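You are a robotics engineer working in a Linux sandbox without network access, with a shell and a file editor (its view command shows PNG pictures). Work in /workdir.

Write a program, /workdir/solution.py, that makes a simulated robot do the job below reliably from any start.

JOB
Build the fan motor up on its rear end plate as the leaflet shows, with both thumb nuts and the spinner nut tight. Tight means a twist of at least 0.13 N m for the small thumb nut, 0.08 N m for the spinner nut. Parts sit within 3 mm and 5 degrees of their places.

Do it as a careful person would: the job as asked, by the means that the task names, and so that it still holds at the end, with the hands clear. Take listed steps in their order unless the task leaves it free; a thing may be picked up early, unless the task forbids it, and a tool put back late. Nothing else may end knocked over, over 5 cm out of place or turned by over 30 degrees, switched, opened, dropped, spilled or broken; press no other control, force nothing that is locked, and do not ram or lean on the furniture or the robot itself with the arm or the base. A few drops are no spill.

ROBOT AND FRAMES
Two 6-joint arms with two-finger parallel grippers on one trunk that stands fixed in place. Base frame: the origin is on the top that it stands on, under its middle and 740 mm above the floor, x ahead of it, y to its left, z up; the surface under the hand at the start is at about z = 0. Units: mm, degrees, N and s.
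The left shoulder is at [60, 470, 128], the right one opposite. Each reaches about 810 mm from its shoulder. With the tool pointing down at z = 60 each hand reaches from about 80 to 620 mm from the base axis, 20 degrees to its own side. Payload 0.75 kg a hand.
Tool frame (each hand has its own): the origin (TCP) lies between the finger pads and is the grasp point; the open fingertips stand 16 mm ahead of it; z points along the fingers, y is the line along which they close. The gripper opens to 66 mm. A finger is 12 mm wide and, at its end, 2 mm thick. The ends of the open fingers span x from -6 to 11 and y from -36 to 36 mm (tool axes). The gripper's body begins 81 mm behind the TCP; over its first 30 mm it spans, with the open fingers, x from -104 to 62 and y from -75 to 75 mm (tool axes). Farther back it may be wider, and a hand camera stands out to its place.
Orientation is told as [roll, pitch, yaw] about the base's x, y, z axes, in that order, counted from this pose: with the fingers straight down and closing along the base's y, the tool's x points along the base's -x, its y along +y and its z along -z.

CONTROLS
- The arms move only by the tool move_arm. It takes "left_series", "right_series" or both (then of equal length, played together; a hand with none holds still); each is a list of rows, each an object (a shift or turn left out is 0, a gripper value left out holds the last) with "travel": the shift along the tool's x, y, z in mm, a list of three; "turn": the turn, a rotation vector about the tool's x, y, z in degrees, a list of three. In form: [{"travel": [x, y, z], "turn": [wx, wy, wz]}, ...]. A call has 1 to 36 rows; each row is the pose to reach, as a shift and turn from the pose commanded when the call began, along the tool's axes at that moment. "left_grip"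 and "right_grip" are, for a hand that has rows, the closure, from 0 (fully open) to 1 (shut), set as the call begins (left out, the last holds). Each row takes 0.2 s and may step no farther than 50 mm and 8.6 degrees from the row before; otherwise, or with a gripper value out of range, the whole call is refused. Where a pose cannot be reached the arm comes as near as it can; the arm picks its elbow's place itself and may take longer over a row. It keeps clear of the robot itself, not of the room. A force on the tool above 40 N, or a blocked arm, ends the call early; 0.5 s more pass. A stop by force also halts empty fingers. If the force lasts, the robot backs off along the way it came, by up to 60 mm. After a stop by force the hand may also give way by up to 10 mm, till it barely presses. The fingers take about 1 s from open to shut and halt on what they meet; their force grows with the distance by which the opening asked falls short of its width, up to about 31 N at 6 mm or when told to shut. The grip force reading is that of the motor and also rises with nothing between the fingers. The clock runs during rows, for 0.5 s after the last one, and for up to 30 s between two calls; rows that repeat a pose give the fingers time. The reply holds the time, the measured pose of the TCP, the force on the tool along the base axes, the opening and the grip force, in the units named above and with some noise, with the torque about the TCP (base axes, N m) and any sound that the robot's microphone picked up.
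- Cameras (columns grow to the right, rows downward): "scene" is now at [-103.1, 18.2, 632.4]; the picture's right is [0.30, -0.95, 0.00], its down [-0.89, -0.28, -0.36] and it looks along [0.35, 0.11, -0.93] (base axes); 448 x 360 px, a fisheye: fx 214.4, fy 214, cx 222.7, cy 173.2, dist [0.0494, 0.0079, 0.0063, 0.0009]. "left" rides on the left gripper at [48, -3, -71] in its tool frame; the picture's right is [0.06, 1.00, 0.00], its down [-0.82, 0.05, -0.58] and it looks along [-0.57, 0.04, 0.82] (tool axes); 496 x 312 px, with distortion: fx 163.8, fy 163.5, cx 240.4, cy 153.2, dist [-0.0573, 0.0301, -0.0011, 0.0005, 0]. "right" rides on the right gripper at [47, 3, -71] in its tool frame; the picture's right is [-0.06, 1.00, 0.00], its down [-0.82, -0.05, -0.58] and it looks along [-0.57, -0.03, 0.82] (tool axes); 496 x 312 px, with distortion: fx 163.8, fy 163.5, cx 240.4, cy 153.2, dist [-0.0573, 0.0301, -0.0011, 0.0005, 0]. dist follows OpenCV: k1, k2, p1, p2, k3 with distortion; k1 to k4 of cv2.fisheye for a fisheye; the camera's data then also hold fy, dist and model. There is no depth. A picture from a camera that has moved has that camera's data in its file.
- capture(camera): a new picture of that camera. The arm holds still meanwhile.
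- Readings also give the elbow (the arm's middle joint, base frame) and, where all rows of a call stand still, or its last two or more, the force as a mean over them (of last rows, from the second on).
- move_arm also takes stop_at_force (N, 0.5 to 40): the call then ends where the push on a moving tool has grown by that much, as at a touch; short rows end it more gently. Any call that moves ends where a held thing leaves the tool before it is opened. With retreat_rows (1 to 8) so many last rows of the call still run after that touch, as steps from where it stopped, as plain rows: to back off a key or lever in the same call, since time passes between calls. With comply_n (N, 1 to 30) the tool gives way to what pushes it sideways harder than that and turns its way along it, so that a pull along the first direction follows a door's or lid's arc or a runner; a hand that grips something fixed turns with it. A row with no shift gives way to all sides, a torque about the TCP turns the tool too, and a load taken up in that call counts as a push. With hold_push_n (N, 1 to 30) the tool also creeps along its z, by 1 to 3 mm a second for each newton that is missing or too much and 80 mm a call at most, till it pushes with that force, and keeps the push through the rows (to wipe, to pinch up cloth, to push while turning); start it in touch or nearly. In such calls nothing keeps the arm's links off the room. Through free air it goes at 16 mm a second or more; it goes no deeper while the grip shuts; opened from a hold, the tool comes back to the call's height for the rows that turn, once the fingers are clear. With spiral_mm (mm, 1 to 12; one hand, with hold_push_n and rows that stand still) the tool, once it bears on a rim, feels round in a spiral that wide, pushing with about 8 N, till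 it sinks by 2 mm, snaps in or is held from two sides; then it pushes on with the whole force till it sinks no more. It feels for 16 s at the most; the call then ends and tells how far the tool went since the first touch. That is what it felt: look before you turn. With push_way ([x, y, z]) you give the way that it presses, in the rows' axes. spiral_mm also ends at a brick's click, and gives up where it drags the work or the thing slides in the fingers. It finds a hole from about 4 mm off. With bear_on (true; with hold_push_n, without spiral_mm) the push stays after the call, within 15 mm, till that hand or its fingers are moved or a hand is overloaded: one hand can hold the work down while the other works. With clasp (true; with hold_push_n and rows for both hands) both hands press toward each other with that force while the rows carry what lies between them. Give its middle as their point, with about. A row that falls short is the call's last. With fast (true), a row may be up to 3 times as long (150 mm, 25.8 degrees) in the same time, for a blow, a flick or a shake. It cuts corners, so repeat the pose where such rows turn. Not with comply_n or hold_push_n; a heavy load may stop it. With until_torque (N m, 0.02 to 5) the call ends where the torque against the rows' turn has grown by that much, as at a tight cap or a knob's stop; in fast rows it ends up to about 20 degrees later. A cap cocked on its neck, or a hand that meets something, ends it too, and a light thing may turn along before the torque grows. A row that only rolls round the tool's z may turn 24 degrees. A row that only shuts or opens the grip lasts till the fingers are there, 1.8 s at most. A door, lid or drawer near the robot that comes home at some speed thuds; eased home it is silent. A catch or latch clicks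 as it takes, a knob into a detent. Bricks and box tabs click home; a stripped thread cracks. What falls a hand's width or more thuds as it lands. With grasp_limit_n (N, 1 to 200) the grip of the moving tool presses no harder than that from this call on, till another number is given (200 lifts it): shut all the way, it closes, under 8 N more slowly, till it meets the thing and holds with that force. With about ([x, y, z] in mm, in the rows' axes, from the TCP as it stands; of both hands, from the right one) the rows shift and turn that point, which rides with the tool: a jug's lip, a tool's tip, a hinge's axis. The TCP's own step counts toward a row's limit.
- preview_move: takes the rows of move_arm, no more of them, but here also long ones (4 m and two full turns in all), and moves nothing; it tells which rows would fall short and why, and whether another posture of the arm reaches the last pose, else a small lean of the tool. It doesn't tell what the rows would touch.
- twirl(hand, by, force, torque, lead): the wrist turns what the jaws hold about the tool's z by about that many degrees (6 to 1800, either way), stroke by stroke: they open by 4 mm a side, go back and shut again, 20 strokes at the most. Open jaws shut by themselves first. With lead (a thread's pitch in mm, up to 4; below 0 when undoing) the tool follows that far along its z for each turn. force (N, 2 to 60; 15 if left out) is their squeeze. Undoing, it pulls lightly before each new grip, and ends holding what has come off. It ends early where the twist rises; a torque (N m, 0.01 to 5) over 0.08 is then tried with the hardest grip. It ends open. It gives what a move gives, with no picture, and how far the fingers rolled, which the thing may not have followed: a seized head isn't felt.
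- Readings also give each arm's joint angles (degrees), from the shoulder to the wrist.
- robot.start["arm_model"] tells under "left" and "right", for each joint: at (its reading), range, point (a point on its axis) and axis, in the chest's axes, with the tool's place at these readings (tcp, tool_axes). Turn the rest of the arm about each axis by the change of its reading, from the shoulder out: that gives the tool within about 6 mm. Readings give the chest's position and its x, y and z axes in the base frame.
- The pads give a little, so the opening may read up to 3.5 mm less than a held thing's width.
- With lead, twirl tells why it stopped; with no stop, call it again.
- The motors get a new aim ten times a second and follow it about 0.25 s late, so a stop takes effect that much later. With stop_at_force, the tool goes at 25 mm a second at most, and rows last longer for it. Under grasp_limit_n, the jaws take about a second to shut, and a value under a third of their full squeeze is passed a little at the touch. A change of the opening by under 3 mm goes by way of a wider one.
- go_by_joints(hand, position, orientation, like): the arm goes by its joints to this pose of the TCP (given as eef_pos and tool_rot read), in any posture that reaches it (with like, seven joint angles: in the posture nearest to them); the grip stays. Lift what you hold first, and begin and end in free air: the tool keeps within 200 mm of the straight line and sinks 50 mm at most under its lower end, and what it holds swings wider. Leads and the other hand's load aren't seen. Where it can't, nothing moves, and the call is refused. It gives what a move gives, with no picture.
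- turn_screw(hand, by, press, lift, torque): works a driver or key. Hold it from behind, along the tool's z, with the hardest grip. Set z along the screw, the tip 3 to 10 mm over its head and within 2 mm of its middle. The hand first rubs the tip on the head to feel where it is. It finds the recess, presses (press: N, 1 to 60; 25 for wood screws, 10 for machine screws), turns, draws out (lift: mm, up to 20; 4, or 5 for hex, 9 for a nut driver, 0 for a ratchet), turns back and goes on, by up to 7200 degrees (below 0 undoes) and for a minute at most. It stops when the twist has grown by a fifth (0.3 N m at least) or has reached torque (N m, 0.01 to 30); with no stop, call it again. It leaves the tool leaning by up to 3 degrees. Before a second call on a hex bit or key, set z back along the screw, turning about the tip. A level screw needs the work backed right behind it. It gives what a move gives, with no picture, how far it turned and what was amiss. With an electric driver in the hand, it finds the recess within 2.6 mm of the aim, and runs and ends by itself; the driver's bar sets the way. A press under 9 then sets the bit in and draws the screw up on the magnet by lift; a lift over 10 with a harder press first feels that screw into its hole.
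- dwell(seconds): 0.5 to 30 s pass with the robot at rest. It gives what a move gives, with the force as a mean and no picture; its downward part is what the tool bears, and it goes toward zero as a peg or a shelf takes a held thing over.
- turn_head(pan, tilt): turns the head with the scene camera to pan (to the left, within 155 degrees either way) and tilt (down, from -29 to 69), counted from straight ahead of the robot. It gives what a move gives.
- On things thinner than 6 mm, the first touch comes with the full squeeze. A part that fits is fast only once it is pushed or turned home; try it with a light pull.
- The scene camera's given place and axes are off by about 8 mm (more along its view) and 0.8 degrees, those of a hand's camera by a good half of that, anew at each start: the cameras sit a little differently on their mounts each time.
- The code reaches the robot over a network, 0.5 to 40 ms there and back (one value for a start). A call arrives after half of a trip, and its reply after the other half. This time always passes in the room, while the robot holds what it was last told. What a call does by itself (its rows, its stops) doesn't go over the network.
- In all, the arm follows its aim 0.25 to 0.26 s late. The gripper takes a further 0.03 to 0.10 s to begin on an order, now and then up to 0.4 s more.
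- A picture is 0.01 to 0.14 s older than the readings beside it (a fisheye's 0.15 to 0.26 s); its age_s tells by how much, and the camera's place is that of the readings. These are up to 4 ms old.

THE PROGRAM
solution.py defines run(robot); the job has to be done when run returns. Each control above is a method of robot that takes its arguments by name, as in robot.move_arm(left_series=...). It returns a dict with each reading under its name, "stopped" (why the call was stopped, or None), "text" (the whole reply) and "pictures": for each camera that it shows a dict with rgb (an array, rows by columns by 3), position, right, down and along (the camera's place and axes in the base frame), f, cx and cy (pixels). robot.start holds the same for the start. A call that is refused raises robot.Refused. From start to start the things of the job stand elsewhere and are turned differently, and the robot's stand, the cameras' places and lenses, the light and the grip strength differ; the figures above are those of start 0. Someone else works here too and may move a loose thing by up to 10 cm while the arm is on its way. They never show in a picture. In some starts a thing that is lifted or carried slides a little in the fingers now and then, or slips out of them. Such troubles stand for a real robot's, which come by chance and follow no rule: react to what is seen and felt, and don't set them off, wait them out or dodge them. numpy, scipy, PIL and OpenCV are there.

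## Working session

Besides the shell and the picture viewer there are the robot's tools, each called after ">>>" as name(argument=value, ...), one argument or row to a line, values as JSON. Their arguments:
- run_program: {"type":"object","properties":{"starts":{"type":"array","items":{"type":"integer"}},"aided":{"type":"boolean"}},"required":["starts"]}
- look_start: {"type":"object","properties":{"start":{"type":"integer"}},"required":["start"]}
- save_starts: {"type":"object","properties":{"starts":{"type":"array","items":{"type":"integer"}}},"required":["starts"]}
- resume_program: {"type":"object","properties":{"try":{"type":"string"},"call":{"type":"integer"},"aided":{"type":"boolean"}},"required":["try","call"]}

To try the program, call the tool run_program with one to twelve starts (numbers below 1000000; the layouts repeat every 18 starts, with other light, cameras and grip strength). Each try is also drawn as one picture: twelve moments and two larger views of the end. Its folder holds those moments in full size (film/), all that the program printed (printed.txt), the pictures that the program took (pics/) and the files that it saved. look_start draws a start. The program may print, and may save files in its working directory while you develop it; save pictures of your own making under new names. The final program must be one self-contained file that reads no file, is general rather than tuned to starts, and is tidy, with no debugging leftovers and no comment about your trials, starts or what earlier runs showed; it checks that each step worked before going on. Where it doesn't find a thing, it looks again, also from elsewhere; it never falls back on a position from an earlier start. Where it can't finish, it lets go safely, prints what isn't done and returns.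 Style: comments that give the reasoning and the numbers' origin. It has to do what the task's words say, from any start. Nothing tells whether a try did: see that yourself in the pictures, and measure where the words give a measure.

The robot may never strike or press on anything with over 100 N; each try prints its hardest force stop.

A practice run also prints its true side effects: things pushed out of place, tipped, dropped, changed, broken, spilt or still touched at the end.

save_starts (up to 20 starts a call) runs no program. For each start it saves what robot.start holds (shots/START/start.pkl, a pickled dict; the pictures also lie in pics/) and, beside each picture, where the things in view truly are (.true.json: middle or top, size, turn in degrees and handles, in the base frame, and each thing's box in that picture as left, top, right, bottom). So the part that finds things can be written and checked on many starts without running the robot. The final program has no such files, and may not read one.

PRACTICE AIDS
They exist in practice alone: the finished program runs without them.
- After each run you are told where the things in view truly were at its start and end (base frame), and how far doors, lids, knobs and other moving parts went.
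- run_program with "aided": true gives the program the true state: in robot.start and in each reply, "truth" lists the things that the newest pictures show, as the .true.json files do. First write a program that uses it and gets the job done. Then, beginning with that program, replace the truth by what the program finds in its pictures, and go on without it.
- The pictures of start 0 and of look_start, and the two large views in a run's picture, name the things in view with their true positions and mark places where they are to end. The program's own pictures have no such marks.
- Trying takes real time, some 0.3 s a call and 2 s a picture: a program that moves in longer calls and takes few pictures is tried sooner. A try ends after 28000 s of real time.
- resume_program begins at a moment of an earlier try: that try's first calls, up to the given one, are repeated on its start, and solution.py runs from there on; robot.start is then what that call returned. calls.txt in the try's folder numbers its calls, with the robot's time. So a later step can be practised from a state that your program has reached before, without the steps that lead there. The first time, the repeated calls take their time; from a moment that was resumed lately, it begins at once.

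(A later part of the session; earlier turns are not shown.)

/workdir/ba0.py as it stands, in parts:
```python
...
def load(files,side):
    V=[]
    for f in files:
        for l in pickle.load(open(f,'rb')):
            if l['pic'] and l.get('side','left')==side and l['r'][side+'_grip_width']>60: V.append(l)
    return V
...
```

>>> run_program(
  starts=[108,109,110,111,112,113,114,115,116,117],
)

```text
start 108: the program ran to its end; ended at 1967 s after 1319 calls; force stops 0; side effects: none; picture: runs/032_start108/film.png
truly, at the start (base frame, mm): motor bearing middle [121.0, 87.0, 21.0], turned -92.0 degrees; motor bearing middle [123.0, 141.0, 21.0], turned -92.0 degrees; stud sleeve middle [184.0, 20.0, 8.0], turned 19.0 degrees; stud sleeve middle [172.0, 82.0, 8.0], turned 125.0 degrees; stud sleeve middle [158.0, -55.0, 8.0], turned -5.0 degrees; stud sleeve middle [267.0, 443.0, 8.0], turned -149.0 degrees; wound stator middle [425.0, 357.0, 18.0], turned 90.0 degrees; motor rotor middle [343.0, -190.0, 64.0], turned 70.0 degrees; shaft spacer middle [216.0, 44.0, 7.0], turned -60.0 degrees; front end plate middle [374.0, 105.0, 9.0], turned -38.0 degrees; fibre washer middle [365.0, 280.0, 18.0], turned -69.0 degrees; fibre washer middle [331.0, 267.0, 18.0], turned -69.0 degrees; drive collar middle [437.0, 11.0, 5.0], turned 72.0 degrees; fan impeller middle [413.0, -85.0, 11.0], turned -91.0 degrees; small thumb nut middle [241.0, 223.0, 7.0], turned -146.0 degrees; small thumb nut middle [366.0, 22.0, 7.0], turned -139.0 degrees
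truly, at the end (base frame, mm): stud sleeve middle [333.0, 57.0, 38.0], turned 139.0 degrees; stud sleeve middle [333.0, 57.0, 74.0], turned 10.0 degrees; wound stator middle [310.0, 80.0, 56.0], turned 90.0 degrees; shaft spacer middle [310.0, 81.0, 73.0], turned 102.0 degrees; front end plate middle [310.0, 80.0, 86.0], turned -90.0 degrees; fibre washer middle [333.0, 57.0, 88.0], turned -145.0 degrees; fan impeller middle [310.0, 80.0, 130.0], turned 44.0 degrees; small thumb nut middle [333.0, 57.0, 96.0], turned -80.0 degrees; small thumb nut middle [287.0, 103.0, 96.0], turned -151.0 degrees; spinner nut middle [310.0, 80.0, 153.0], turned 42.0 degrees; wide wedge middle [261.0, -334.0, 26.0], turned -90.0 degrees; wide wedge middle [297.0, -334.0, 26.0], turned -90.0 degrees; wide wedge middle [261.0, -296.0, 26.0], turned -90.0 degrees; wide wedge middle [297.0, -296.0, 26.0], turned -90.0 degrees; wide wedge block middle [315.0, -315.0, 9.0], turned -90.0 degrees; narrow wedge middle [297.0, -646.0, 26.0], turned -90.0 degrees

start 109: the program ran to its end; ended at 1839 s after 1272 calls; force stops 0; side effects: none; picture: runs/032_start109/film.png
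truly, at the start (base frame, mm): motor bearing middle [256.0, 190.0, 21.0], turned -78.0 degrees; motor bearing middle [246.0, 243.0, 21.0], turned -78.0 degrees; stud sleeve middle [293.0, -113.0, 8.0], turned 32.0 degrees; stud sleeve middle [303.0, 238.0, 8.0], turned -110.0 degrees; stud sleeve middle [403.0, 63.0, 8.0], turned -2.0 degrees; wound stator middle [233.0, 408.0, 18.0], turned 82.0 degrees; motor rotor middle [172.0, 173.0, 64.0], turned -126.0 degrees; shaft spacer middle [460.0, 46.0, 7.0], turned 66.0 degrees; front end plate middle [244.0, 116.0, 9.0], turned -172.0 degrees; fibre washer middle [449.0, 275.0, 18.0], turned -118.0 degrees; fibre washer middle [418.0, 292.0, 18.0], turned -118.0 degrees; drive collar middle [182.0, -146.0, 5.0], turned 83.0 degrees; fan impeller middle [392.0, -91.0, 11.0], turned 106.0 degrees; small thumb nut middle [236.0, 23.0, 7.0], turned 53.0 degrees; small thumb nut middle [218.0, -117.0, 7.0], turned -163.0 degrees; spinner nut middle [113.0, -5.0, 12.0], turned -34.0 degrees
truly, at the end (base frame, mm): stud sleeve middle [333.0, 57.0, 38.0], turned -65.0 degrees; stud sleeve middle [287.0, 103.0, 38.0], turned -179.0 degrees; stud sleeve middle [333.0, 57.0, 74.0], turned 127.0 degrees; wound stator middle [310.0, 80.0, 56.0], turned 90.0 degrees; shaft spacer middle [310.0, 81.0, 73.0], turned -78.0 degrees; front end plate middle [310.0, 80.0, 86.0], turned 90.0 degrees; fibre washer middle [333.0, 57.0, 88.0], turned -137.0 degrees; fan impeller middle [310.0, 81.0, 130.0], turned -151.0 degrees; small thumb nut middle [333.0, 57.0, 96.0], turned 119.0 degrees; spinner nut middle [310.0, 80.0, 153.0], turned 160.0 degrees; wide wedge middle [261.0, -334.0, 26.0], turned -90.0 degrees; wide wedge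 middle [297.0, -334.0, 26.0], turned -90.0 degrees; wide wedge middle [261.0, -296.0, 26.0], turned -90.0 degrees; wide wedge middle [297.0, -296.0, 26.0], turned -90.0 degrees; wide wedge middle [333.0, -296.0, 26.0], turned -90.0 degrees; wide wedge block middle [315.0, -315.0, 9.0], turned -90.0 degrees
Trying again, as a sleeve was not where it had been.

start 110: the program ran to its end; ended at 1968 s after 1328 calls; force stops 0; side effects: none; picture: runs/032_start110/film.png
truly, at the start (base frame, mm): motor bearing middle [253.0, 178.0, 21.0], turned -109.0 degrees; motor bearing middle [270.0, 229.0, 21.0], turned -109.0 degrees; stud sleeve middle [168.0, 139.0, 8.0], turned 88.0 degrees; stud sleeve middle [264.0, 60.0, 8.0], turned 42.0 degrees; stud sleeve middle [404.0, 75.0, 8.0], turned 46.0 degrees; wound stator middle [389.0, 3.0, 18.0], turned 64.0 degrees; motor rotor middle [127.0, 54.0, 64.0], turned 7.0 degrees; shaft spacer middle [325.0, 301.0, 7.0], turned -128.0 degrees; front end plate middle [224.0, 333.0, 5.0], turned 76.0 degrees; fibre washer middle [406.0, 241.0, 18.0], turned -92.0 degrees; fibre washer middle [370.0, 242.0, 18.0], turned -92.0 degrees; drive collar middle [449.0, -250.0, 5.0], turned -14.0 degrees; fan impeller middle [415.0, -138.0, 11.0], turned -92.0 degrees; small thumb nut middle [389.0, -281.0, 7.0], turned 118.0 degrees; spinner nut middle [255.0, 15.0, 12.0], turned -70.0 degrees; rotor block middle [275.0, -95.0, 13.0], turned -90.0 degrees
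truly, at the end (base frame, mm): stud sleeve middle [287.0, 53.0, 74.0], turned -111.0 degrees; stud sleeve middle [333.0, 7.0, 74.0], turned 118.0 degrees; stud sleeve middle [333.0, 7.0, 38.0], turned -20.0 degrees; wound stator middle [310.0, 30.0, 56.0], turned -90.0 degrees; motor rotor middle [310.0, 30.0, 85.0], turned 94.0 degrees; front end plate middle [310.0, 31.0, 86.0], turned 90.0 degrees; fan impeller middle [310.0, 30.0, 130.0], turned 178.0 degrees; small thumb nut middle [287.0, 53.0, 96.0], turned 113.0 degrees; small thumb nut middle [333.0, 7.0, 96.0], turned -61.0 degrees; spinner nut middle [310.0, 30.0, 153.0], turned -164.0 degrees; wide wedge middle [261.0, -384.0, 26.0], turned -90.0 degrees; wide wedge middle [297.0, -384.0, 26.0], turned -90.0 degrees; wide wedge middle [261.0, -346.0, 26.0], turned -90.0 degrees; wide wedge middle [297.0, -346.0, 26.0], turned -90.0 degrees; wide wedge block middle [315.0, -365.0, 9.0], turned -90.0 degrees; wide wedge middle [369.0, -384.0, 26.0], turned -90.0 degrees

start 111: the program ran to its end; ended at 1695 s after 1156 calls; force stops 0; side effects: none; picture: runs/032_start111/film.png
truly, at the start (base frame, mm): motor bearing middle [279.0, 294.0, 21.0], turned -83.0 degrees; motor bearing middle [273.0, 347.0, 21.0], turned -83.0 degrees; stud sleeve middle [345.0, 324.0, 8.0], turned -4.0 degrees; stud sleeve middle [335.0, 435.0, 8.0], turned -126.0 degrees; stud sleeve middle [199.0, 96.0, 8.0], turned 70.0 degrees; wound stator middle [72.0, 290.0, 18.0], turned -102.0 degrees; motor rotor middle [232.0, 188.0, 64.0], turned 148.0 degrees; shaft spacer middle [358.0, 97.0, 7.0], turned -143.0 degrees; front end plate middle [221.0, 481.0, 5.0], turned -143.0 degrees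; fan impeller middle [382.0, 9.0, 11.0], turned -92.0 degrees; small thumb nut middle [384.0, -94.0, 7.0], turned -49.0 degrees; small thumb nut middle [248.0, -23.0, 7.0], turned 155.0 degrees; spinner nut middle [176.0, -14.0, 12.0], turned 102.0 degrees; bearing rest middle [276.0, 321.0, 9.0], turned -83.0 degrees; parts rest middle [428.0, 302.0, 9.0], turned -79.0 degrees; stator leaflet middle [559.0, -390.0, 133.0], turned -90.0 degrees
truly, at the end (base frame, mm): stud sleeve middle [333.0, 157.0, 38.0], turned 115.0 degrees; wound stator middle [310.0, 180.0, 56.0], turned -90.0 degrees; front end plate middle [310.0, 180.0, 86.0], turned -90.0 degrees; fan impeller middle [310.0, 181.0, 130.0], turned 27.0 degrees; small thumb nut middle [287.0, 203.0, 96.0], turned -37.0 degrees; spinner nut middle [310.0, 180.0, 153.0], turned -103.0 degrees; narrow wedge middle [297.0, -546.0, 26.0], turned -90.0 degrees; bearing rest middle [276.0, 321.0, 9.0], turned -83.0 degrees; wide wedge middle [261.0, -234.0, 26.0], turned -90.0 degrees; wide wedge middle [297.0, -234.0, 26.0], turned -90.0 degrees; wide wedge middle [333.0, -234.0, 26.0], turned -90.0 degrees; wide wedge middle [369.0, -234.0, 26.0], turned -90.0 degrees; wide wedge middle [261.0, -196.0, 26.0], turned -90.0 degrees; wide wedge middle [297.0, -196.0, 26.0], turned -90.0 degrees; wide wedge block middle [315.0, -215.0, 9.0], turned -90.0 degrees; parts rest middle [428.0, 302.0, 9.0], turned -79.0 degrees
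Trying again, as a sleeve was not where it had been.

start 112: the program ran to its end; ended at 2273 s after 1495 calls; force stops 0; side effects: none; picture: runs/032_start112/film.png
truly, at the start (base frame, mm): motor bearing middle [269.0, 239.0, 21.0], turned -103.0 degrees; motor bearing middle [281.0, 292.0, 21.0], turned -103.0 degrees; stud sleeve middle [326.0, 187.0, 8.0], turned 74.0 degrees; stud sleeve middle [341.0, 278.0, 8.0], turned 139.0 degrees; stud sleeve middle [272.0, 167.0, 8.0], turned 2.0 degrees; wound stator middle [215.0, 112.0, 18.0], turned 167.0 degrees; motor rotor middle [102.0, 52.0, 64.0], turned -39.0 degrees; shaft spacer middle [212.0, 253.0, 7.0], turned 17.0 degrees; front end plate middle [420.0, 116.0, 10.0], turned -83.0 degrees; fibre washer middle [433.0, 253.0, 18.0], turned -92.0 degrees; fibre washer middle [397.0, 254.0, 18.0], turned -92.0 degrees; drive collar middle [142.0, 122.0, 5.0], turned -132.0 degrees; fan impeller middle [404.0, -61.0, 11.0], turned 105.0 degrees; small thumb nut middle [299.0, -170.0, 7.0], turned -2.0 degrees; small thumb nut middle [262.0, -165.0, 7.0], turned -44.0 degrees; spinner nut middle [206.0, 45.0, 12.0], turned -7.0 degrees
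truly, at the end (base frame, mm): stud sleeve middle [287.0, 103.0, 38.0], turned 87.0 degrees; stud sleeve middle [333.0, 57.0, 74.0], turned 140.0 degrees; stud sleeve middle [333.0, 57.0, 38.0], turned -12.0 degrees; wound stator middle [310.0, 80.0, 56.0], turned 90.0 degrees; motor rotor middle [310.0, 80.0, 85.0], turned 22.0 degrees; shaft spacer middle [310.0, 80.0, 73.0], turned 28.0 degrees; front end plate middle [310.0, 80.0, 86.0], turned -90.0 degrees; fibre washer middle [333.0, 57.0, 88.0], turned -142.0 degrees; drive collar middle [310.0, 80.0, 114.0], turned -59.0 degrees; fan impeller middle [339.0, 217.0, 16.0], turned -46.0 degrees; small thumb nut middle [287.0, 103.0, 96.0], turned 119.0 degrees; small thumb nut middle [333.0, 57.0, 96.0], turned 51.0 degrees; spinner nut middle [167.0, 0.0, 12.0], turned 23.0 degrees; wide wedge middle [261.0, -334.0, 26.0], turned -90.0 degrees; wide wedge middle [297.0, -334.0, 26.0], turned -90.0 degrees; wide wedge middle [333.0, -334.0, 26.0], turned -90.0 degrees
Trying again, as stopped in row 8 (left hand): the held thing left the tool; the commanded pose is now the measured one.
Trying again, as the stator has slipped out of the fingers.
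Trying again, as a red spacer was not where it had been.
Trying again, as stopped in row 9 (left hand): the held thing left the tool; the commanded pose is now the measured one.
Trying again, as the front end plate has slipped out of the fingers.
Trying again, as stopped in row 18 (left hand): the held thing left the tool; the commanded pose is now the measured one.
Trying again, as the impeller has slipped out of the fingers.
Trying again, as the fingers did not close on the impeller as they should.
Trying again, as the fingers did not close on the impeller as they should.
Trying again, as the fingers did not close on the impeller as they should.
Trying again, as stopped in row 3 (left hand): the held thing left the tool; the commanded pose is now the measured one.
Trying again, as the impeller has slipped out of the fingers.
Trying again, as the fingers did not close on the impeller as they should.
Trying again, as stopped in row 6 (left hand): the held thing left the tool; the commanded pose is now the measured one.
Stopped, as the impeller could not be fitted. Not done: impeller, spinner nut

start 113: the program ran to its end; ended at 1800 s after 1232 calls; force stops 0; side effects: none; picture: runs/032_start113/film.png
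truly, at the start (base frame, mm): motor bearing middle [158.0, 189.0, 21.0], turned -111.0 degrees; motor bearing middle [177.0, 240.0, 21.0], turned -111.0 degrees; stud sleeve middle [390.0, 35.0, 8.0], turned 16.0 degrees; stud sleeve middle [172.0, -26.0, 8.0], turned -29.0 degrees; stud sleeve middle [243.0, 25.0, 8.0], turned 130.0 degrees; stud sleeve middle [387.0, 355.0, 8.0], turned 159.0 degrees; wound stator middle [110.0, 33.0, 18.0], turned 173.0 degrees; motor rotor middle [252.0, 134.0, 64.0], turned -23.0 degrees; front end plate middle [328.0, 351.0, 5.0], turned -88.0 degrees; fibre washer middle [392.0, 270.0, 18.0], turned -90.0 degrees; drive collar middle [147.0, -114.0, 5.0], turned -8.0 degrees; fan impeller middle [403.0, -111.0, 11.0], turned 177.0 degrees; small thumb nut middle [433.0, 48.0, 7.0], turned 11.0 degrees; small thumb nut middle [306.0, 163.0, 7.0], turned 36.0 degrees; spinner nut middle [272.0, -124.0, 12.0], turned -130.0 degrees; rotor block middle [275.0, -45.0, 13.0], turned -90.0 degrees
truly, at the end (base frame, mm): stud sleeve middle [333.0, 57.0, 74.0], turned 2.0 degrees; stud sleeve middle [333.0, 57.0, 38.0], turned 160.0 degrees; wound stator middle [310.0, 80.0, 56.0], turned 90.0 degrees; shaft spacer middle [310.0, 81.0, 73.0], turned 163.0 degrees; front end plate middle [310.0, 81.0, 86.0], turned -90.0 degrees; fibre washer middle [333.0, 57.0, 88.0], turned -142.0 degrees; fan impeller middle [310.0, 81.0, 130.0], turned -48.0 degrees; small thumb nut middle [333.0, 57.0, 96.0], turned 31.0 degrees; small thumb nut middle [287.0, 103.0, 96.0], turned -46.0 degrees; spinner nut middle [310.0, 81.0, 153.0], turned -16.0 degrees; wide wedge middle [261.0, -334.0, 26.0], turned -90.0 degrees; wide wedge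 middle [297.0, -334.0, 26.0], turned -90.0 degrees; wide wedge middle [333.0, -334.0, 26.0], turned -90.0 degrees; wide wedge middle [261.0, -296.0, 26.0], turned -90.0 degrees; wide wedge middle [297.0, -296.0, 26.0], turned -90.0 degrees; wide wedge middle [333.0, -296.0, 26.0], turned -90.0 degrees

start 114: the program ran to its end; ended at 2062 s after 1374 calls; force stops 0; side effects: none; picture: runs/032_start114/film.png
truly, at the start (base frame, mm): motor bearing middle [213.0, 39.0, 21.0], turned -97.0 degrees; motor bearing middle [219.0, 92.0, 21.0], turned -97.0 degrees; stud sleeve middle [195.0, -46.0, 8.0], turned -32.0 degrees; stud sleeve middle [367.0, 74.0, 8.0], turned 15.0 degrees; stud sleeve middle [218.0, 198.0, 8.0], turned 127.0 degrees; wound stator middle [319.0, 254.0, 18.0], turned 161.0 degrees; motor rotor middle [365.0, -1.0, 64.0], turned -67.0 degrees; shaft spacer middle [241.0, 294.0, 7.0], turned 65.0 degrees; front end plate middle [174.0, -77.0, 19.0], turned -159.0 degrees; fibre washer middle [428.0, 220.0, 18.0], turned -90.0 degrees; fibre washer middle [392.0, 220.0, 18.0], turned -90.0 degrees; drive collar middle [176.0, -184.0, 5.0], turned 67.0 degrees; fan impeller middle [389.0, -131.0, 11.0], turned -95.0 degrees; spinner nut middle [525.0, -216.0, 12.0], turned 7.0 degrees; rotor block middle [275.0, -95.0, 13.0], turned -90.0 degrees; parts rest middle [410.0, 170.0, 9.0], turned -90.0 degrees
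truly, at the end (base frame, mm): stud sleeve middle [333.0, 7.0, 38.0], turned -46.0 degrees; stud sleeve middle [333.0, 8.0, 74.0], turned 141.0 degrees; wound stator middle [310.0, 30.0, 56.0], turned 90.0 degrees; motor rotor middle [310.0, 31.0, 85.0], turned 23.0 degrees; front end plate middle [310.0, 31.0, 86.0], turned -90.0 degrees; fibre washer middle [333.0, 8.0, 88.0], turned -140.0 degrees; fan impeller middle [310.0, 31.0, 130.0], turned 45.0 degrees; small thumb nut middle [287.0, 53.0, 96.0], turned -135.0 degrees; small thumb nut middle [333.0, 7.0, 96.0], turned -19.0 degrees; spinner nut middle [310.0, 31.0, 153.0], turned -116.0 degrees; wide wedge middle [261.0, -384.0, 26.0], turned -90.0 degrees; wide wedge middle [297.0, -384.0, 26.0], turned -90.0 degrees; wide wedge middle [261.0, -346.0, 26.0], turned -90.0 degrees; wide wedge middle [333.0, -384.0, 26.0], turned -90.0 degrees; wide wedge middle [297.0, -346.0, 26.0], turned -90.0 degrees; wide wedge middle [333.0, -346.0, 26.0], turned -90.0 degrees

start 115: the program ran to its end; ended at 1720 s after 1159 calls; force stops 0; side effects: none; picture: runs/032_start115/film.png
truly, at the start (base frame, mm): motor bearing middle [246.0, 190.0, 21.0], turned -89.0 degrees; motor bearing middle [245.0, 244.0, 21.0], turned -89.0 degrees; stud sleeve middle [112.0, 163.0, 8.0], turned -7.0 degrees; stud sleeve middle [228.0, 301.0, 8.0], turned -26.0 degrees; stud sleeve middle [389.0, 43.0, 8.0], turned 127.0 degrees; wound stator middle [364.0, 397.0, 18.0], turned -53.0 degrees; motor rotor middle [310.0, -189.0, 64.0], turned -125.0 degrees; shaft spacer middle [176.0, 269.0, 7.0], turned -19.0 degrees; front end plate middle [201.0, 98.0, 5.0], turned 71.0 degrees; drive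 collar middle [434.0, 39.0, 5.0], turned 180.0 degrees; fan impeller middle [395.0, -62.0, 11.0], turned -73.0 degrees; small thumb nut middle [416.0, 109.0, 7.0], turned -105.0 degrees; small thumb nut middle [294.0, 182.0, 7.0], turned 112.0 degrees; spinner nut middle [485.0, -192.0, 12.0], turned 34.0 degrees; wide wedge middle [369.0, -334.0, 26.0], turned -90.0 degrees; bearing rest middle [245.0, 217.0, 9.0], turned -89.0 degrees
truly, at the end (base frame, mm): stud sleeve middle [333.0, 57.0, 74.0], turned -11.0 degrees; stud sleeve middle [333.0, 57.0, 38.0], turned 142.0 degrees; wound stator middle [310.0, 80.0, 56.0], turned -90.0 degrees; motor rotor middle [310.0, 80.0, 85.0], turned 27.0 degrees; shaft spacer middle [310.0, 81.0, 73.0], turned 130.0 degrees; front end plate middle [310.0, 80.0, 86.0], turned -90.0 degrees; fibre washer middle [333.0, 58.0, 88.0], turned -141.0 degrees; fan impeller middle [310.0, 80.0, 130.0], turned -10.0 degrees; small thumb nut middle [333.0, 57.0, 96.0], turned 121.0 degrees; spinner nut middle [310.0, 80.0, 153.0], turned -74.0 degrees; wide wedge middle [261.0, -334.0, 26.0], turned -90.0 degrees; wide wedge middle [297.0, -334.0, 26.0], turned -90.0 degrees; wide wedge middle [333.0, -334.0, 26.0], turned -90.0 degrees; wide wedge middle [261.0, -296.0, 26.0], turned -90.0 degrees; wide wedge middle [297.0, -296.0, 26.0], turned -90.0 degrees; wide wedge middle [333.0, -296.0, 26.0], turned -90.0 degrees

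start 116: the program ran to its end; ended at 1854 s after 1235 calls; force stops 0; side effects: none; picture: runs/032_start116/film.png
truly, at the start (base frame, mm): motor bearing middle [222.0, 238.0, 21.0], turned -99.0 degrees; motor bearing middle [230.0, 291.0, 21.0], turned -99.0 degrees; stud sleeve middle [223.0, 7.0, 8.0], turned -130.0 degrees; stud sleeve middle [388.0, 43.0, 8.0], turned 167.0 degrees; stud sleeve middle [218.0, 82.0, 8.0], turned -77.0 degrees; wound stator middle [397.0, 392.0, 18.0], turned -159.0 degrees; motor rotor middle [298.0, 156.0, 64.0], turned 52.0 degrees; shaft spacer middle [308.0, 347.0, 7.0], turned 81.0 degrees; front end plate middle [153.0, 274.0, 5.0], turned -79.0 degrees; drive collar middle [167.0, -170.0, 5.0], turned -56.0 degrees; fan impeller middle [351.0, -154.0, 11.0], turned -88.0 degrees; small thumb nut middle [281.0, 210.0, 7.0], turned -96.0 degrees; small thumb nut middle [188.0, 124.0, 7.0], turned 78.0 degrees; spinner nut middle [122.0, 73.0, 12.0], turned 54.0 degrees; wide wedge middle [297.0, -334.0, 26.0], turned -90.0 degrees; wide wedge middle [333.0, -334.0, 26.0], turned -90.0 degrees
truly, at the end (base frame, mm): stud sleeve middle [333.0, 57.0, 74.0], turned -114.0 degrees; stud sleeve middle [333.0, 57.0, 38.0], turned -178.0 degrees; stud sleeve middle [287.0, 103.0, 38.0], turned -14.0 degrees; wound stator middle [310.0, 80.0, 56.0], turned -90.0 degrees; motor rotor middle [310.0, 80.0, 85.0], turned 102.0 degrees; shaft spacer middle [310.0, 80.0, 73.0], turned -122.0 degrees; front end plate middle [310.0, 80.0, 86.0], turned -90.0 degrees; fan impeller middle [310.0, 81.0, 130.0], turned -4.0 degrees; small thumb nut middle [333.0, 57.0, 96.0], turned 100.0 degrees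; spinner nut middle [310.0, 80.0, 153.0], turned 125.0 degrees; wide wedge middle [261.0, -334.0, 26.0], turned -90.0 degrees; wide wedge middle [297.0, -334.0, 26.0], turned -90.0 degrees; wide wedge middle [333.0, -334.0, 26.0], turned -90.0 degrees; wide wedge middle [261.0, -296.0, 26.0], turned -90.0 degrees; wide wedge middle [297.0, -296.0, 26.0], turned -90.0 degrees; wide wedge middle [333.0, -296.0, 26.0], turned -90.0 degrees

start 117: the program ran to its end; ended at 2691 s after 1838 calls; force stops 0; side effects: none; picture: runs/032_start117/film.png
truly, at the start (base frame, mm): motor bearing middle [337.0, 159.0, 21.0], turned -93.0 degrees; motor bearing middle [339.0, 213.0, 21.0], turned -93.0 degrees; stud sleeve middle [194.0, 53.0, 8.0], turned 18.0 degrees; stud sleeve middle [239.0, 246.0, 8.0], turned 147.0 degrees; wound stator middle [139.0, 130.0, 18.0], turned 169.0 degrees; motor rotor middle [246.0, 88.0, 64.0], turned -133.0 degrees; shaft spacer middle [363.0, 60.0, 7.0], turned -114.0 degrees; front end plate middle [442.0, 264.0, 23.0], turned 113.0 degrees; drive collar middle [131.0, 36.0, 5.0], turned 74.0 degrees; fan impeller middle [389.0, -45.0, 11.0], turned -89.0 degrees; small thumb nut middle [246.0, 157.0, 7.0], turned 146.0 degrees; small thumb nut middle [460.0, 90.0, 7.0], turned -58.0 degrees; spinner nut middle [147.0, -191.0, 12.0], turned -163.0 degrees; wide wedge middle [297.0, -334.0, 26.0], turned -90.0 degrees; wide wedge middle [333.0, -334.0, 26.0], turned -90.0 degrees; wide wedge middle [369.0, -334.0, 26.0], turned -90.0 degrees
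truly, at the end (base frame, mm): motor bearing middle [339.0, 213.0, 21.0], turned -93.0 degrees; stud sleeve middle [333.0, 57.0, 38.0], turned 94.0 degrees; stud sleeve middle [287.0, 103.0, 38.0], turned 162.0 degrees; stud sleeve middle [278.0, 263.0, 8.0], turned 122.0 degrees; wound stator middle [310.0, 80.0, 56.0], turned -90.0 degrees; motor rotor middle [236.0, -83.0, 12.0], turned -148.0 degrees; front end plate middle [327.0, 337.0, 5.0], turned 150.0 degrees; fibre washer middle [457.0, 283.0, 18.0], turned -90.0 degrees; fibre washer middle [421.0, 282.0, 18.0], turned -87.0 degrees; drive collar middle [131.0, 36.0, 5.0], turned 74.0 degrees; fan impeller middle [389.0, -45.0, 11.0], turned -89.0 degrees; small thumb nut middle [246.0, 157.0, 7.0], turned 146.0 degrees; small thumb nut middle [460.0, 90.0, 7.0], turned -58.0 degrees; spinner nut middle [147.0, -191.0, 12.0], turned -163.0 degrees; wide wedge middle [261.0, -334.0, 26.0], turned -90.0 degrees; wide wedge middle [297.0, -334.0, 26.0], turned -90.0 degrees
Trying again, as a rotor was not where it had been.
Trying again, as no rotor is to be seen.
Trying again, as no rotor is to be seen.
Trying again, as no rotor is to be seen.
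Trying again, as no rotor is to be seen.
Trying again, as no rotor is to be seen.
Trying again, as no rotor is to be seen.
Trying again, as no rotor is to be seen.
Trying again, as no rotor is to be seen.
Trying again, as no rotor is to be seen.
Stopped, as the rotor could not be fitted. Not done: rotor, red spacer, bearing, sleeve, sleeve, front end plate, washer, washer, thumb nut, thumb nut, blue collar, impeller, spinner nut
```

```bash
cd /workdir; ls runs/032_start117/pics | wc -l; ls runs/032_start112/pics | wc -l; ls runs/032_start117 runs/032_start117/film
```

```text
1596
604
runs/032_start117:
calls.txt
film
film.png
pics
printed.txt
solution.py

runs/032_start117/film:
00_0s.png
01_50s.png
02_157s.png
03_246s.png
04_384s.png
05_595s.png
06_923s.png
07_1140s.png
08_1405s.png
09_1741s.png
10_2384s.png
11_2691s.png
```

View /workdir/runs/032_start117/film.png

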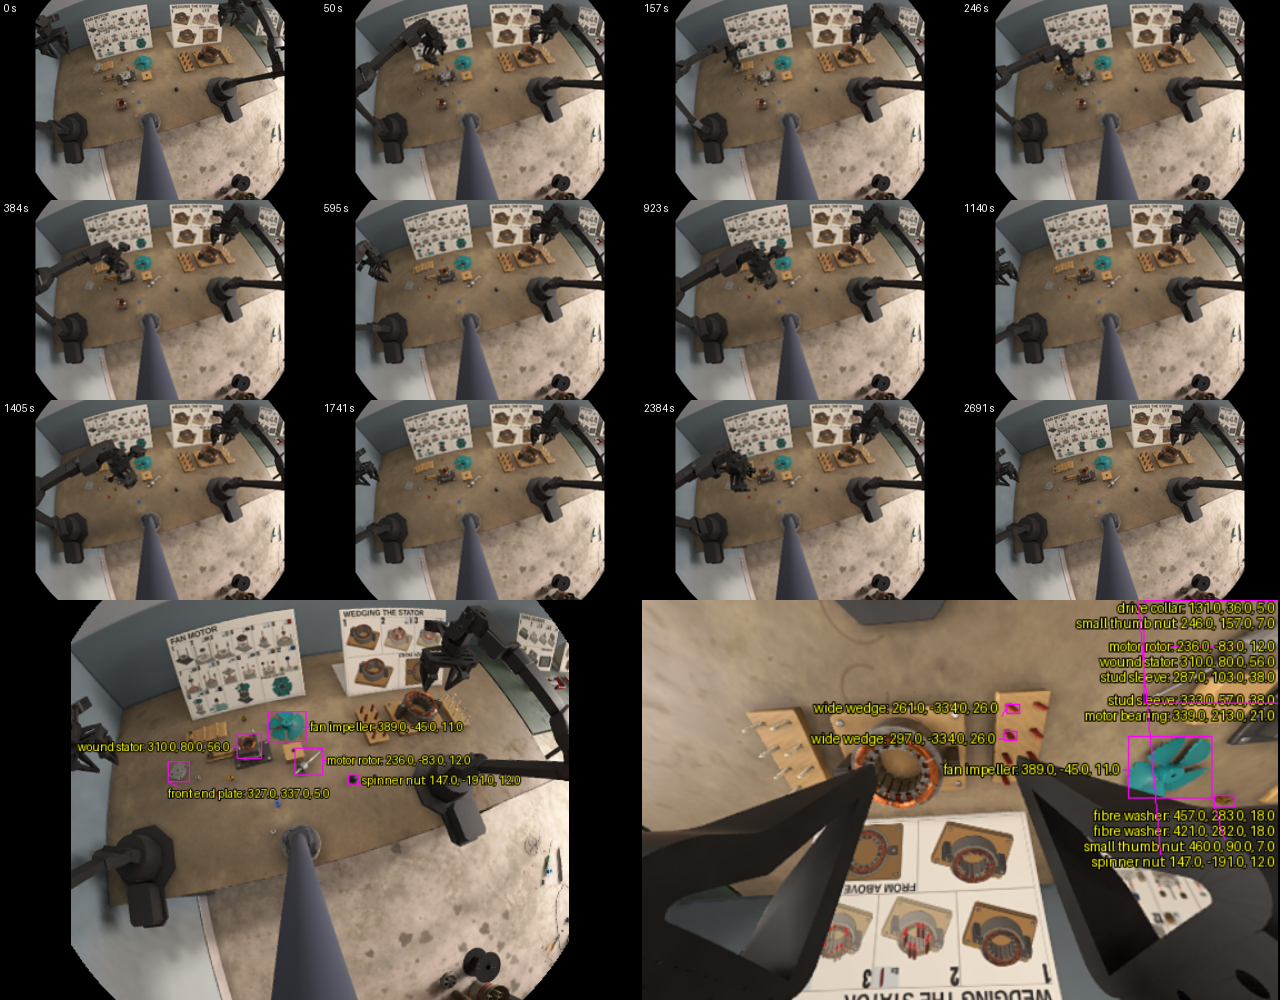

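View /workdir/runs/032_start112/film.png

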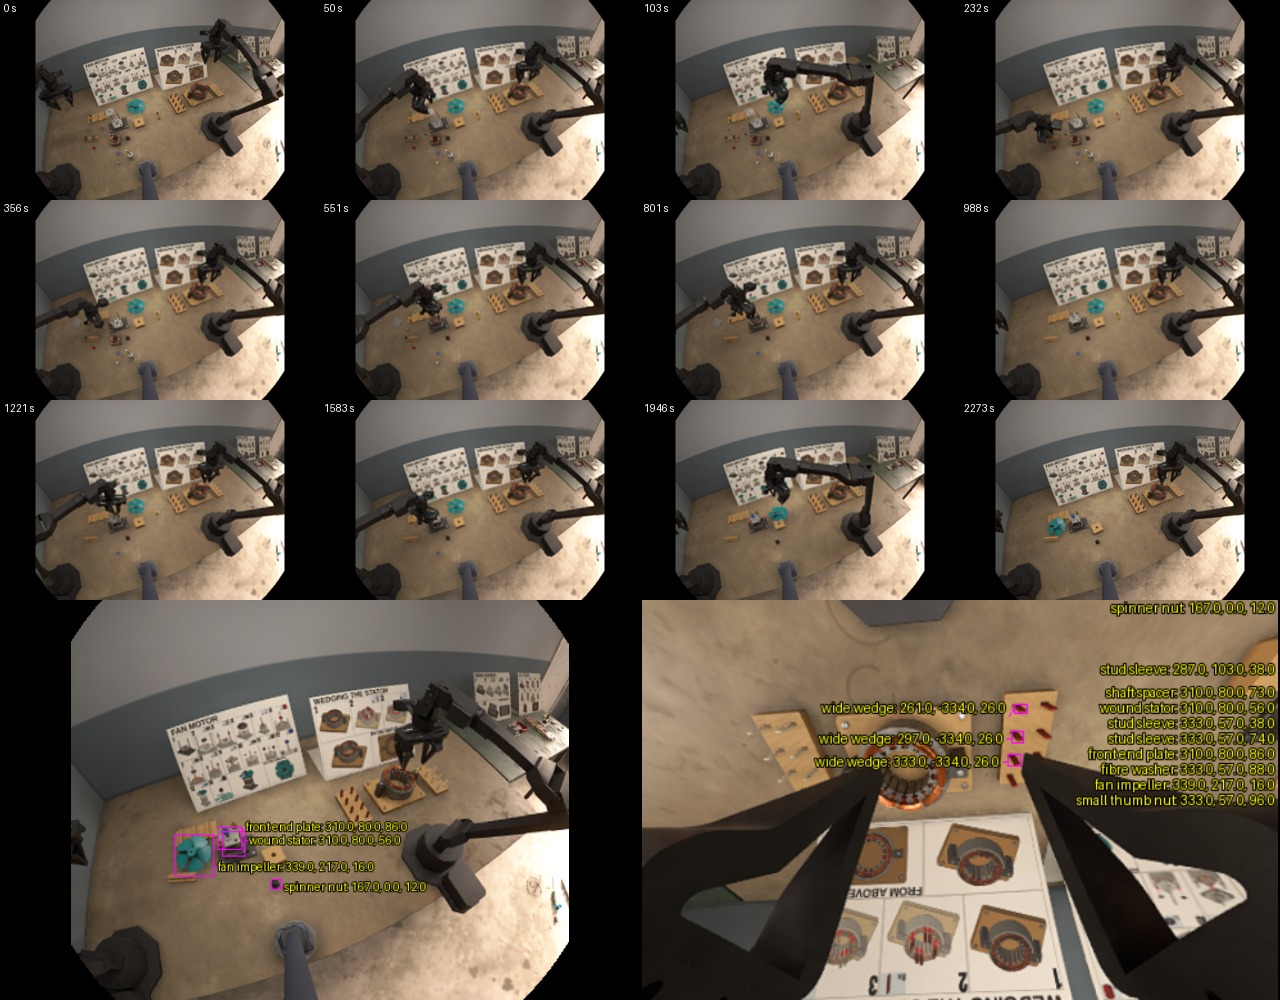

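```bash
cd /workdir && cat > t54.py <<'E'
import sys,glob,json,numpy as np,cv2
from PIL import Image
def pics(run,n):
    d=f'/workdir/runs/{run:03d}_start{n}'
    fs=sorted([f for f in glob.glob(d+'/pics/*.png') if '/000_' not in f],key=lambda f:int(f.split('/')[-1].split('_')[0]))
    caps=[l.split() for l in open(d+'/calls.txt') if 'capture' in l]
    return [(int(c[0]),float(c[1]),f,json.load(open(f[:-4]+'.json'))) for c,f in zip(caps,fs)]
if __name__=='__main__':
    run,n=int(sys.argv[1]),int(sys.argv[2]); P=pics(run,n)
    if sys.argv[3]=='list':
        for i,(c,t,f,j) in enumerate(P):
            if float(sys.argv[4])<=t<=float(sys.argv[5]): print(i,c,t,f.split('_')[-1][0],np.round(j['position']),np.round(j['along'],2))
    else:
        ims=[]
        for i in map(int,sys.argv[3:]):
            im=np.array(Image.open(P[i][2]).convert('RGB')); cv2.putText(im,'%d t%.0f'%(i,P[i][1]),(4,16),0,.5,(255,255,0),1,cv2.LINE_AA); ims.append(im)
        while len(ims)%3: ims.append(ims[0]*0)
        Image.fromarray(np.vstack([np.hstack(ims[k:k+3]) for k in range(0,len(ims),3)])).save('/workdir/v.png')
E
python t54.py 32 117 list 140 620
```

```text
41 90 143.7 l [336. 116. 230.] [-0.35 -0.46 -0.81]
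42 92 148.2 l [420. 296. 258.] [ 0.29 -0.45 -0.84]
43 94 149.9 l [417. 295. 138.] [ 0.29 -0.45 -0.84]
44 105 166.9 l [420. 296. 131.] [ 0.3  -0.44 -0.85]
45 107 171.7 l [286. 356. 108.] [ 0.53 -0.21 -0.82]
46 116 183.1 l [334. 257. 258.] [ 0.57  0.22 -0.79]
47 118 186.1 l [308.  11. 259.] [ 0.58  0.05 -0.81]
48 120 188.0 l [246. 150. 269.] [ 0.34  0.08 -0.94]
49 122 189.9 l [219. 280. 273.] [ 0.63  0.15 -0.76]
50 124 191.9 l [126. 228. 267.] [ 0.36  0.23 -0.91]
51 126 196.6 l [350. 331. 273.] [-0.1  -0.57 -0.82]
52 128 198.7 l [313. 452. 264.] [-0.21 -0.53 -0.82]
53 131 207.2 l [297.  23. 261.] [ 0.12  0.56 -0.82]
54 134 214.8 r [316. -27. 263.] [ 0.54 -0.05 -0.84]
55 137 224.5 l [320. 199. 254.] [ 0.21 -0.53 -0.82]
56 139 226.2 l [321. 201. 133.] [ 0.22 -0.53 -0.82]
57 152 246.5 l [318. 201. 128.] [ 0.22 -0.53 -0.82]
58 154 250.2 l [275. 105. 138.] [ 0.46 -0.35 -0.82]
59 163 261.1 l [275. 106. 232.] [ 0.46 -0.35 -0.82]
60 165 265.2 l [210.  94. 255.] [-0.21 -0.53 -0.82]
61 167 267.0 l [212.  95. 126.] [-0.21 -0.54 -0.82]
62 176 279.8 l [210.  94. 111.] [-0.22 -0.53 -0.82]
63 178 285.2 l [297.  83. 206.] [ 0.46 -0.35 -0.82]
64 216 319.3 l [298.  82. 231.] [ 0.46 -0.34 -0.82]
65 218 321.9 l [230. 128. 257.] [ 0.23 -0.53 -0.82]
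66 220 323.6 l [229. 129. 236.] [ 0.22 -0.53 -0.82]
67 231 340.2 l [230. 126. 187.] [ 0.22 -0.52 -0.83]
68 233 344.5 l [172.  25. 185.] [ 0.21 -0.5  -0.84]
69 242 356.9 l [210. 281. 259.] [ 0.36 -0.47 -0.81]
70 244 358.7 l [209. 284. 125.] [ 0.35 -0.46 -0.82]
71 254 373.9 l [210. 281. 114.] [ 0.35 -0.46 -0.82]
72 256 377.5 l [252. 128. 205.] [ 0.46 -0.35 -0.82]
73 281 398.8 l [253. 126. 229.] [ 0.46 -0.35 -0.82]
74 283 409.8 l [139. 177. 257.] [-0.03 -0.57 -0.82]
75 285 414.8 l [239.  11. 282.] [ 0.41  0.08 -0.91]
76 287 416.5 l [125.  10. 264.] [ 0.45  0.08 -0.89]
77 289 420.0 l [139.  95. 263.] [ 0.35 -0.45 -0.82]
78 292 427.5 r [241. -21. 286.] [ 0.37 -0.07 -0.92]
79 294 429.5 r [ 251. -161.  272.] [ 0.29 -0.05 -0.96]
80 296 431.4 r [ 105. -117.  282.] [ 0.54 -0.25 -0.8 ]
81 298 433.2 r [130. -22. 271.] [ 0.41 -0.07 -0.91]
82 300 436.7 r [ 145. -104.  266.] [ 0.3   0.44 -0.85]
83 302 438.9 r [288. -85. 266.] [ 0.    0.55 -0.83]
84 305 456.7 l [144. 173. 255.] [-0.03 -0.58 -0.82]
85 307 458.4 l [143. 175. 141.] [-0.03 -0.57 -0.82]
86 314 467.9 l [140. 177. 121.] [-0.04 -0.56 -0.82]
87 317 475.0 l [269.  71. 206.] [ 0.56  0.08 -0.82]
88 337 492.1 l [266.  76. 232.] [ 0.57  0.07 -0.82]
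89 340 509.6 l [437.  71. 236.] [-0.82 -0.13 -0.56]
90 342 511.3 l [443.  65.  97.] [-0.85 -0.08 -0.52]
91 352 525.8 l [439.  65.  86.] [-0.86 -0.08 -0.51]
92 355 533.0 l [201. 285.  84.] [ 0.08 -0.85 -0.52]
93 364 545.9 l [214. 430. 288.] [ 0.57  0.07 -0.82]
94 366 547.6 l [349. 410. 278.] [ 0.44  0.08 -0.9 ]
95 368 549.6 l [335. 254. 256.] [ 0.57  0.22 -0.79]
96 370 551.5 l [341. 146. 277.] [ 0.49 -0.07 -0.87]
97 372 553.3 l [310.  10. 263.] [ 0.59  0.06 -0.81]
98 374 555.0 l [237.  11. 280.] [ 0.42  0.08 -0.91]
99 376 556.9 l [250. 154. 269.] [ 0.34  0.07 -0.94]
100 378 558.9 l [219. 284. 273.] [ 0.64  0.15 -0.76]
101 380 560.8 l [125. 227. 266.] [ 0.36  0.23 -0.91]
102 382 562.5 l [104. 103. 270.] [ 0.57  0.25 -0.78]
103 384 564.3 l [126.  10. 266.] [ 0.45  0.08 -0.89]
104 386 567.8 l [136.  93. 261.] [ 0.35 -0.46 -0.82]
105 388 570.0 l [281.  74. 260.] [ 0.08 -0.57 -0.82]
106 390 571.7 l [329. 178. 272.] [-0.   -0.43 -0.9 ]
107 392 573.6 l [347. 331. 278.] [-0.1  -0.58 -0.81]
108 394 575.8 l [313. 452. 261.] [-0.21 -0.53 -0.82]
109 396 579.3 l [244. 243. 259.] [-0.6  -0.11 -0.79]
110 399 589.3 l [176.  82. 266.] [ 0.03  0.57 -0.82]
111 401 591.2 l [297.  24. 259.] [ 0.11  0.56 -0.82]
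112 403 593.2 l [334. 204. 275.] [-0.08  0.41 -0.91]
113 405 595.1 l [323. 323. 258.] [-0.24  0.57 -0.79]
114 408 602.8 r [ 331. -267.  263.] [ 0.52 -0.19 -0.83]
115 410 604.7 r [ 344. -156.  286.] [ 0.45  0.09 -0.89]
116 412 606.5 r [313. -26. 265.] [ 0.55 -0.04 -0.84]
117 414 608.2 r [245. -24. 287.] [ 0.38 -0.07 -0.92]
118 416 610.1 r [ 248. -161.  280.] [ 0.29 -0.05 -0.96]
119 418 612.3 r [ 202. -300.  274.] [ 0.7  -0.06 -0.71]
120 420 614.2 r [ 118. -252.  272.] [ 0.37 -0.07 -0.92]
121 422 616.0 r [ 104. -113.  278.] [ 0.54 -0.25 -0.8 ]
122 424 617.7 r [132. -23. 271.] [ 0.41 -0.07 -0.91]
```

```bash
cd /workdir && python t54.py 32 117 67 68 74 75 76 78 79 81 83
```

```text
(no output)
```

View /workdir/v.png

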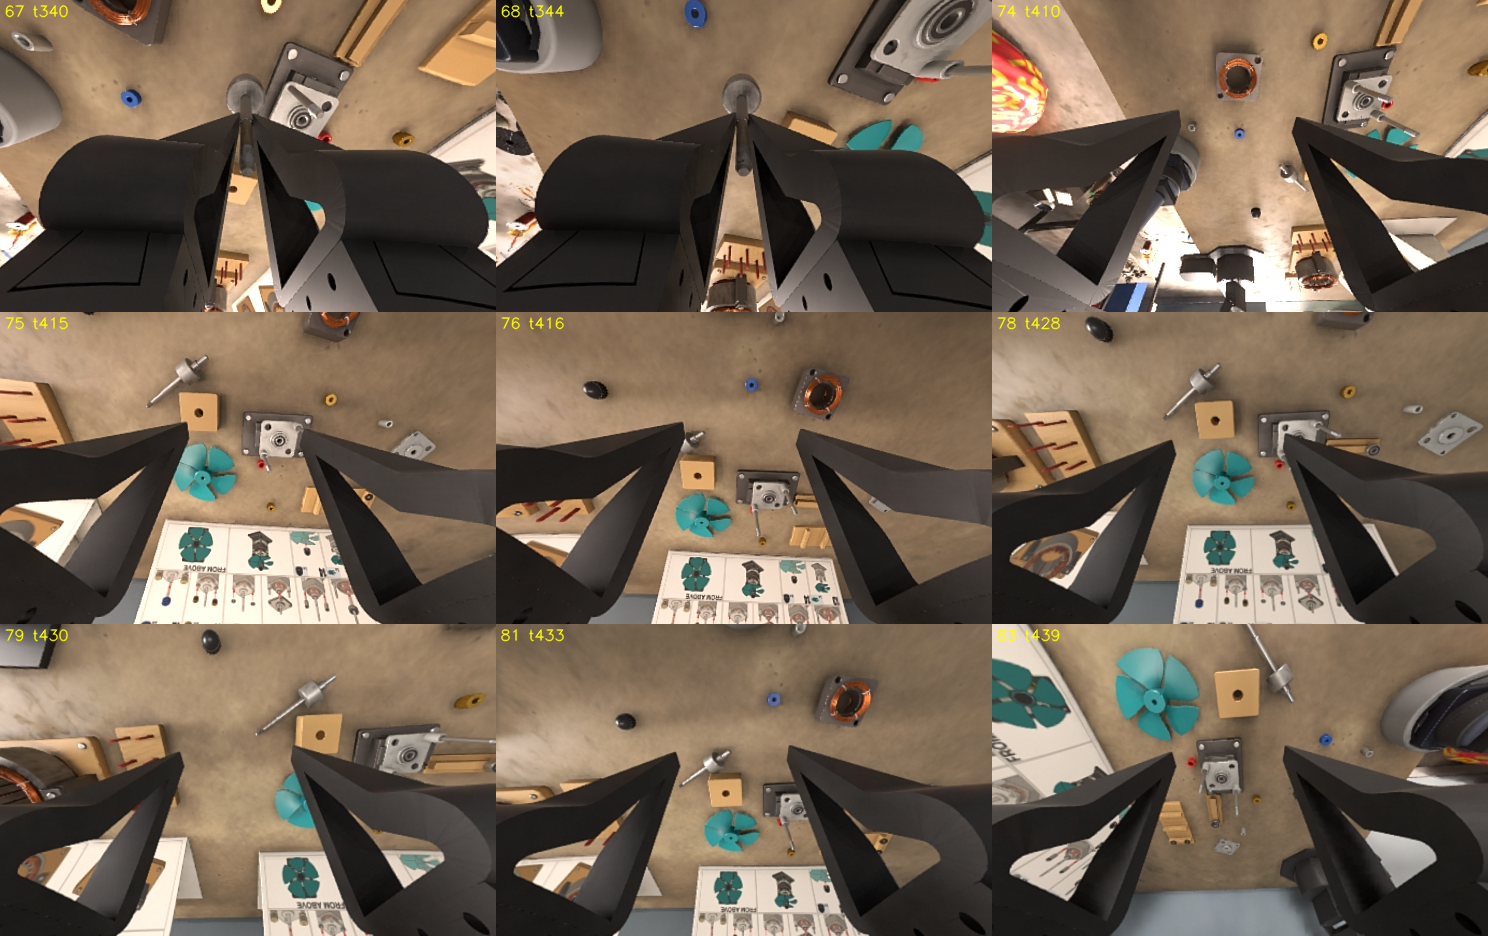

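```bash
cd /workdir && python t54.py 32 112 list 1660 2300 | awk '{z=$NF; print}' | grep -v " 2[5-9][0-9]\.\]" 
```

```text
183 1141 1661.5 l [157.  43. 109.] [ 0.05 -0.59 -0.81]
185 1153 1683.1 r [378. -94. 132.] [ 0.41  0.36 -0.84]
186 1162 1695.9 r [376. -94. 125.] [ 0.4   0.36 -0.84]
187 1164 1701.2 r [ 111. -120.  123.] [ 0.18  0.52 -0.84]
189 1176 1721.4 l [100. -30. 128.] [ 0.21 -0.55 -0.81]
190 1186 1736.0 l [ 97. -29. 120.] [ 0.2  -0.55 -0.81]
240 1295 1896.3 r [ 323. -102.  132.] [ 0.29  0.46 -0.84]
251 1326 1953.6 r [298. -75. 133.] [ 0.55  0.11 -0.83]
261 1357 2014.2 l [289.  -1. 245.] [ 0.11 -0.73 -0.68]
262 1359 2016.0 l [297. -16. 130.] [ 0.06 -0.59 -0.81]
273 1391 2076.5 l [356. -33. 129.] [-0.46 -0.37 -0.81]
274 1403 2095.3 l [354. -36. 126.] [-0.46 -0.36 -0.81]
285 1432 2151.9 l [364. -69. 132.] [-0.54  0.06 -0.84]
296 1470 2227.6 l [342. -98. 133.] [-0.42  0.34 -0.85]
297 1481 2244.1 l [ 339. -100.  129.] [-0.42  0.34 -0.84]
```

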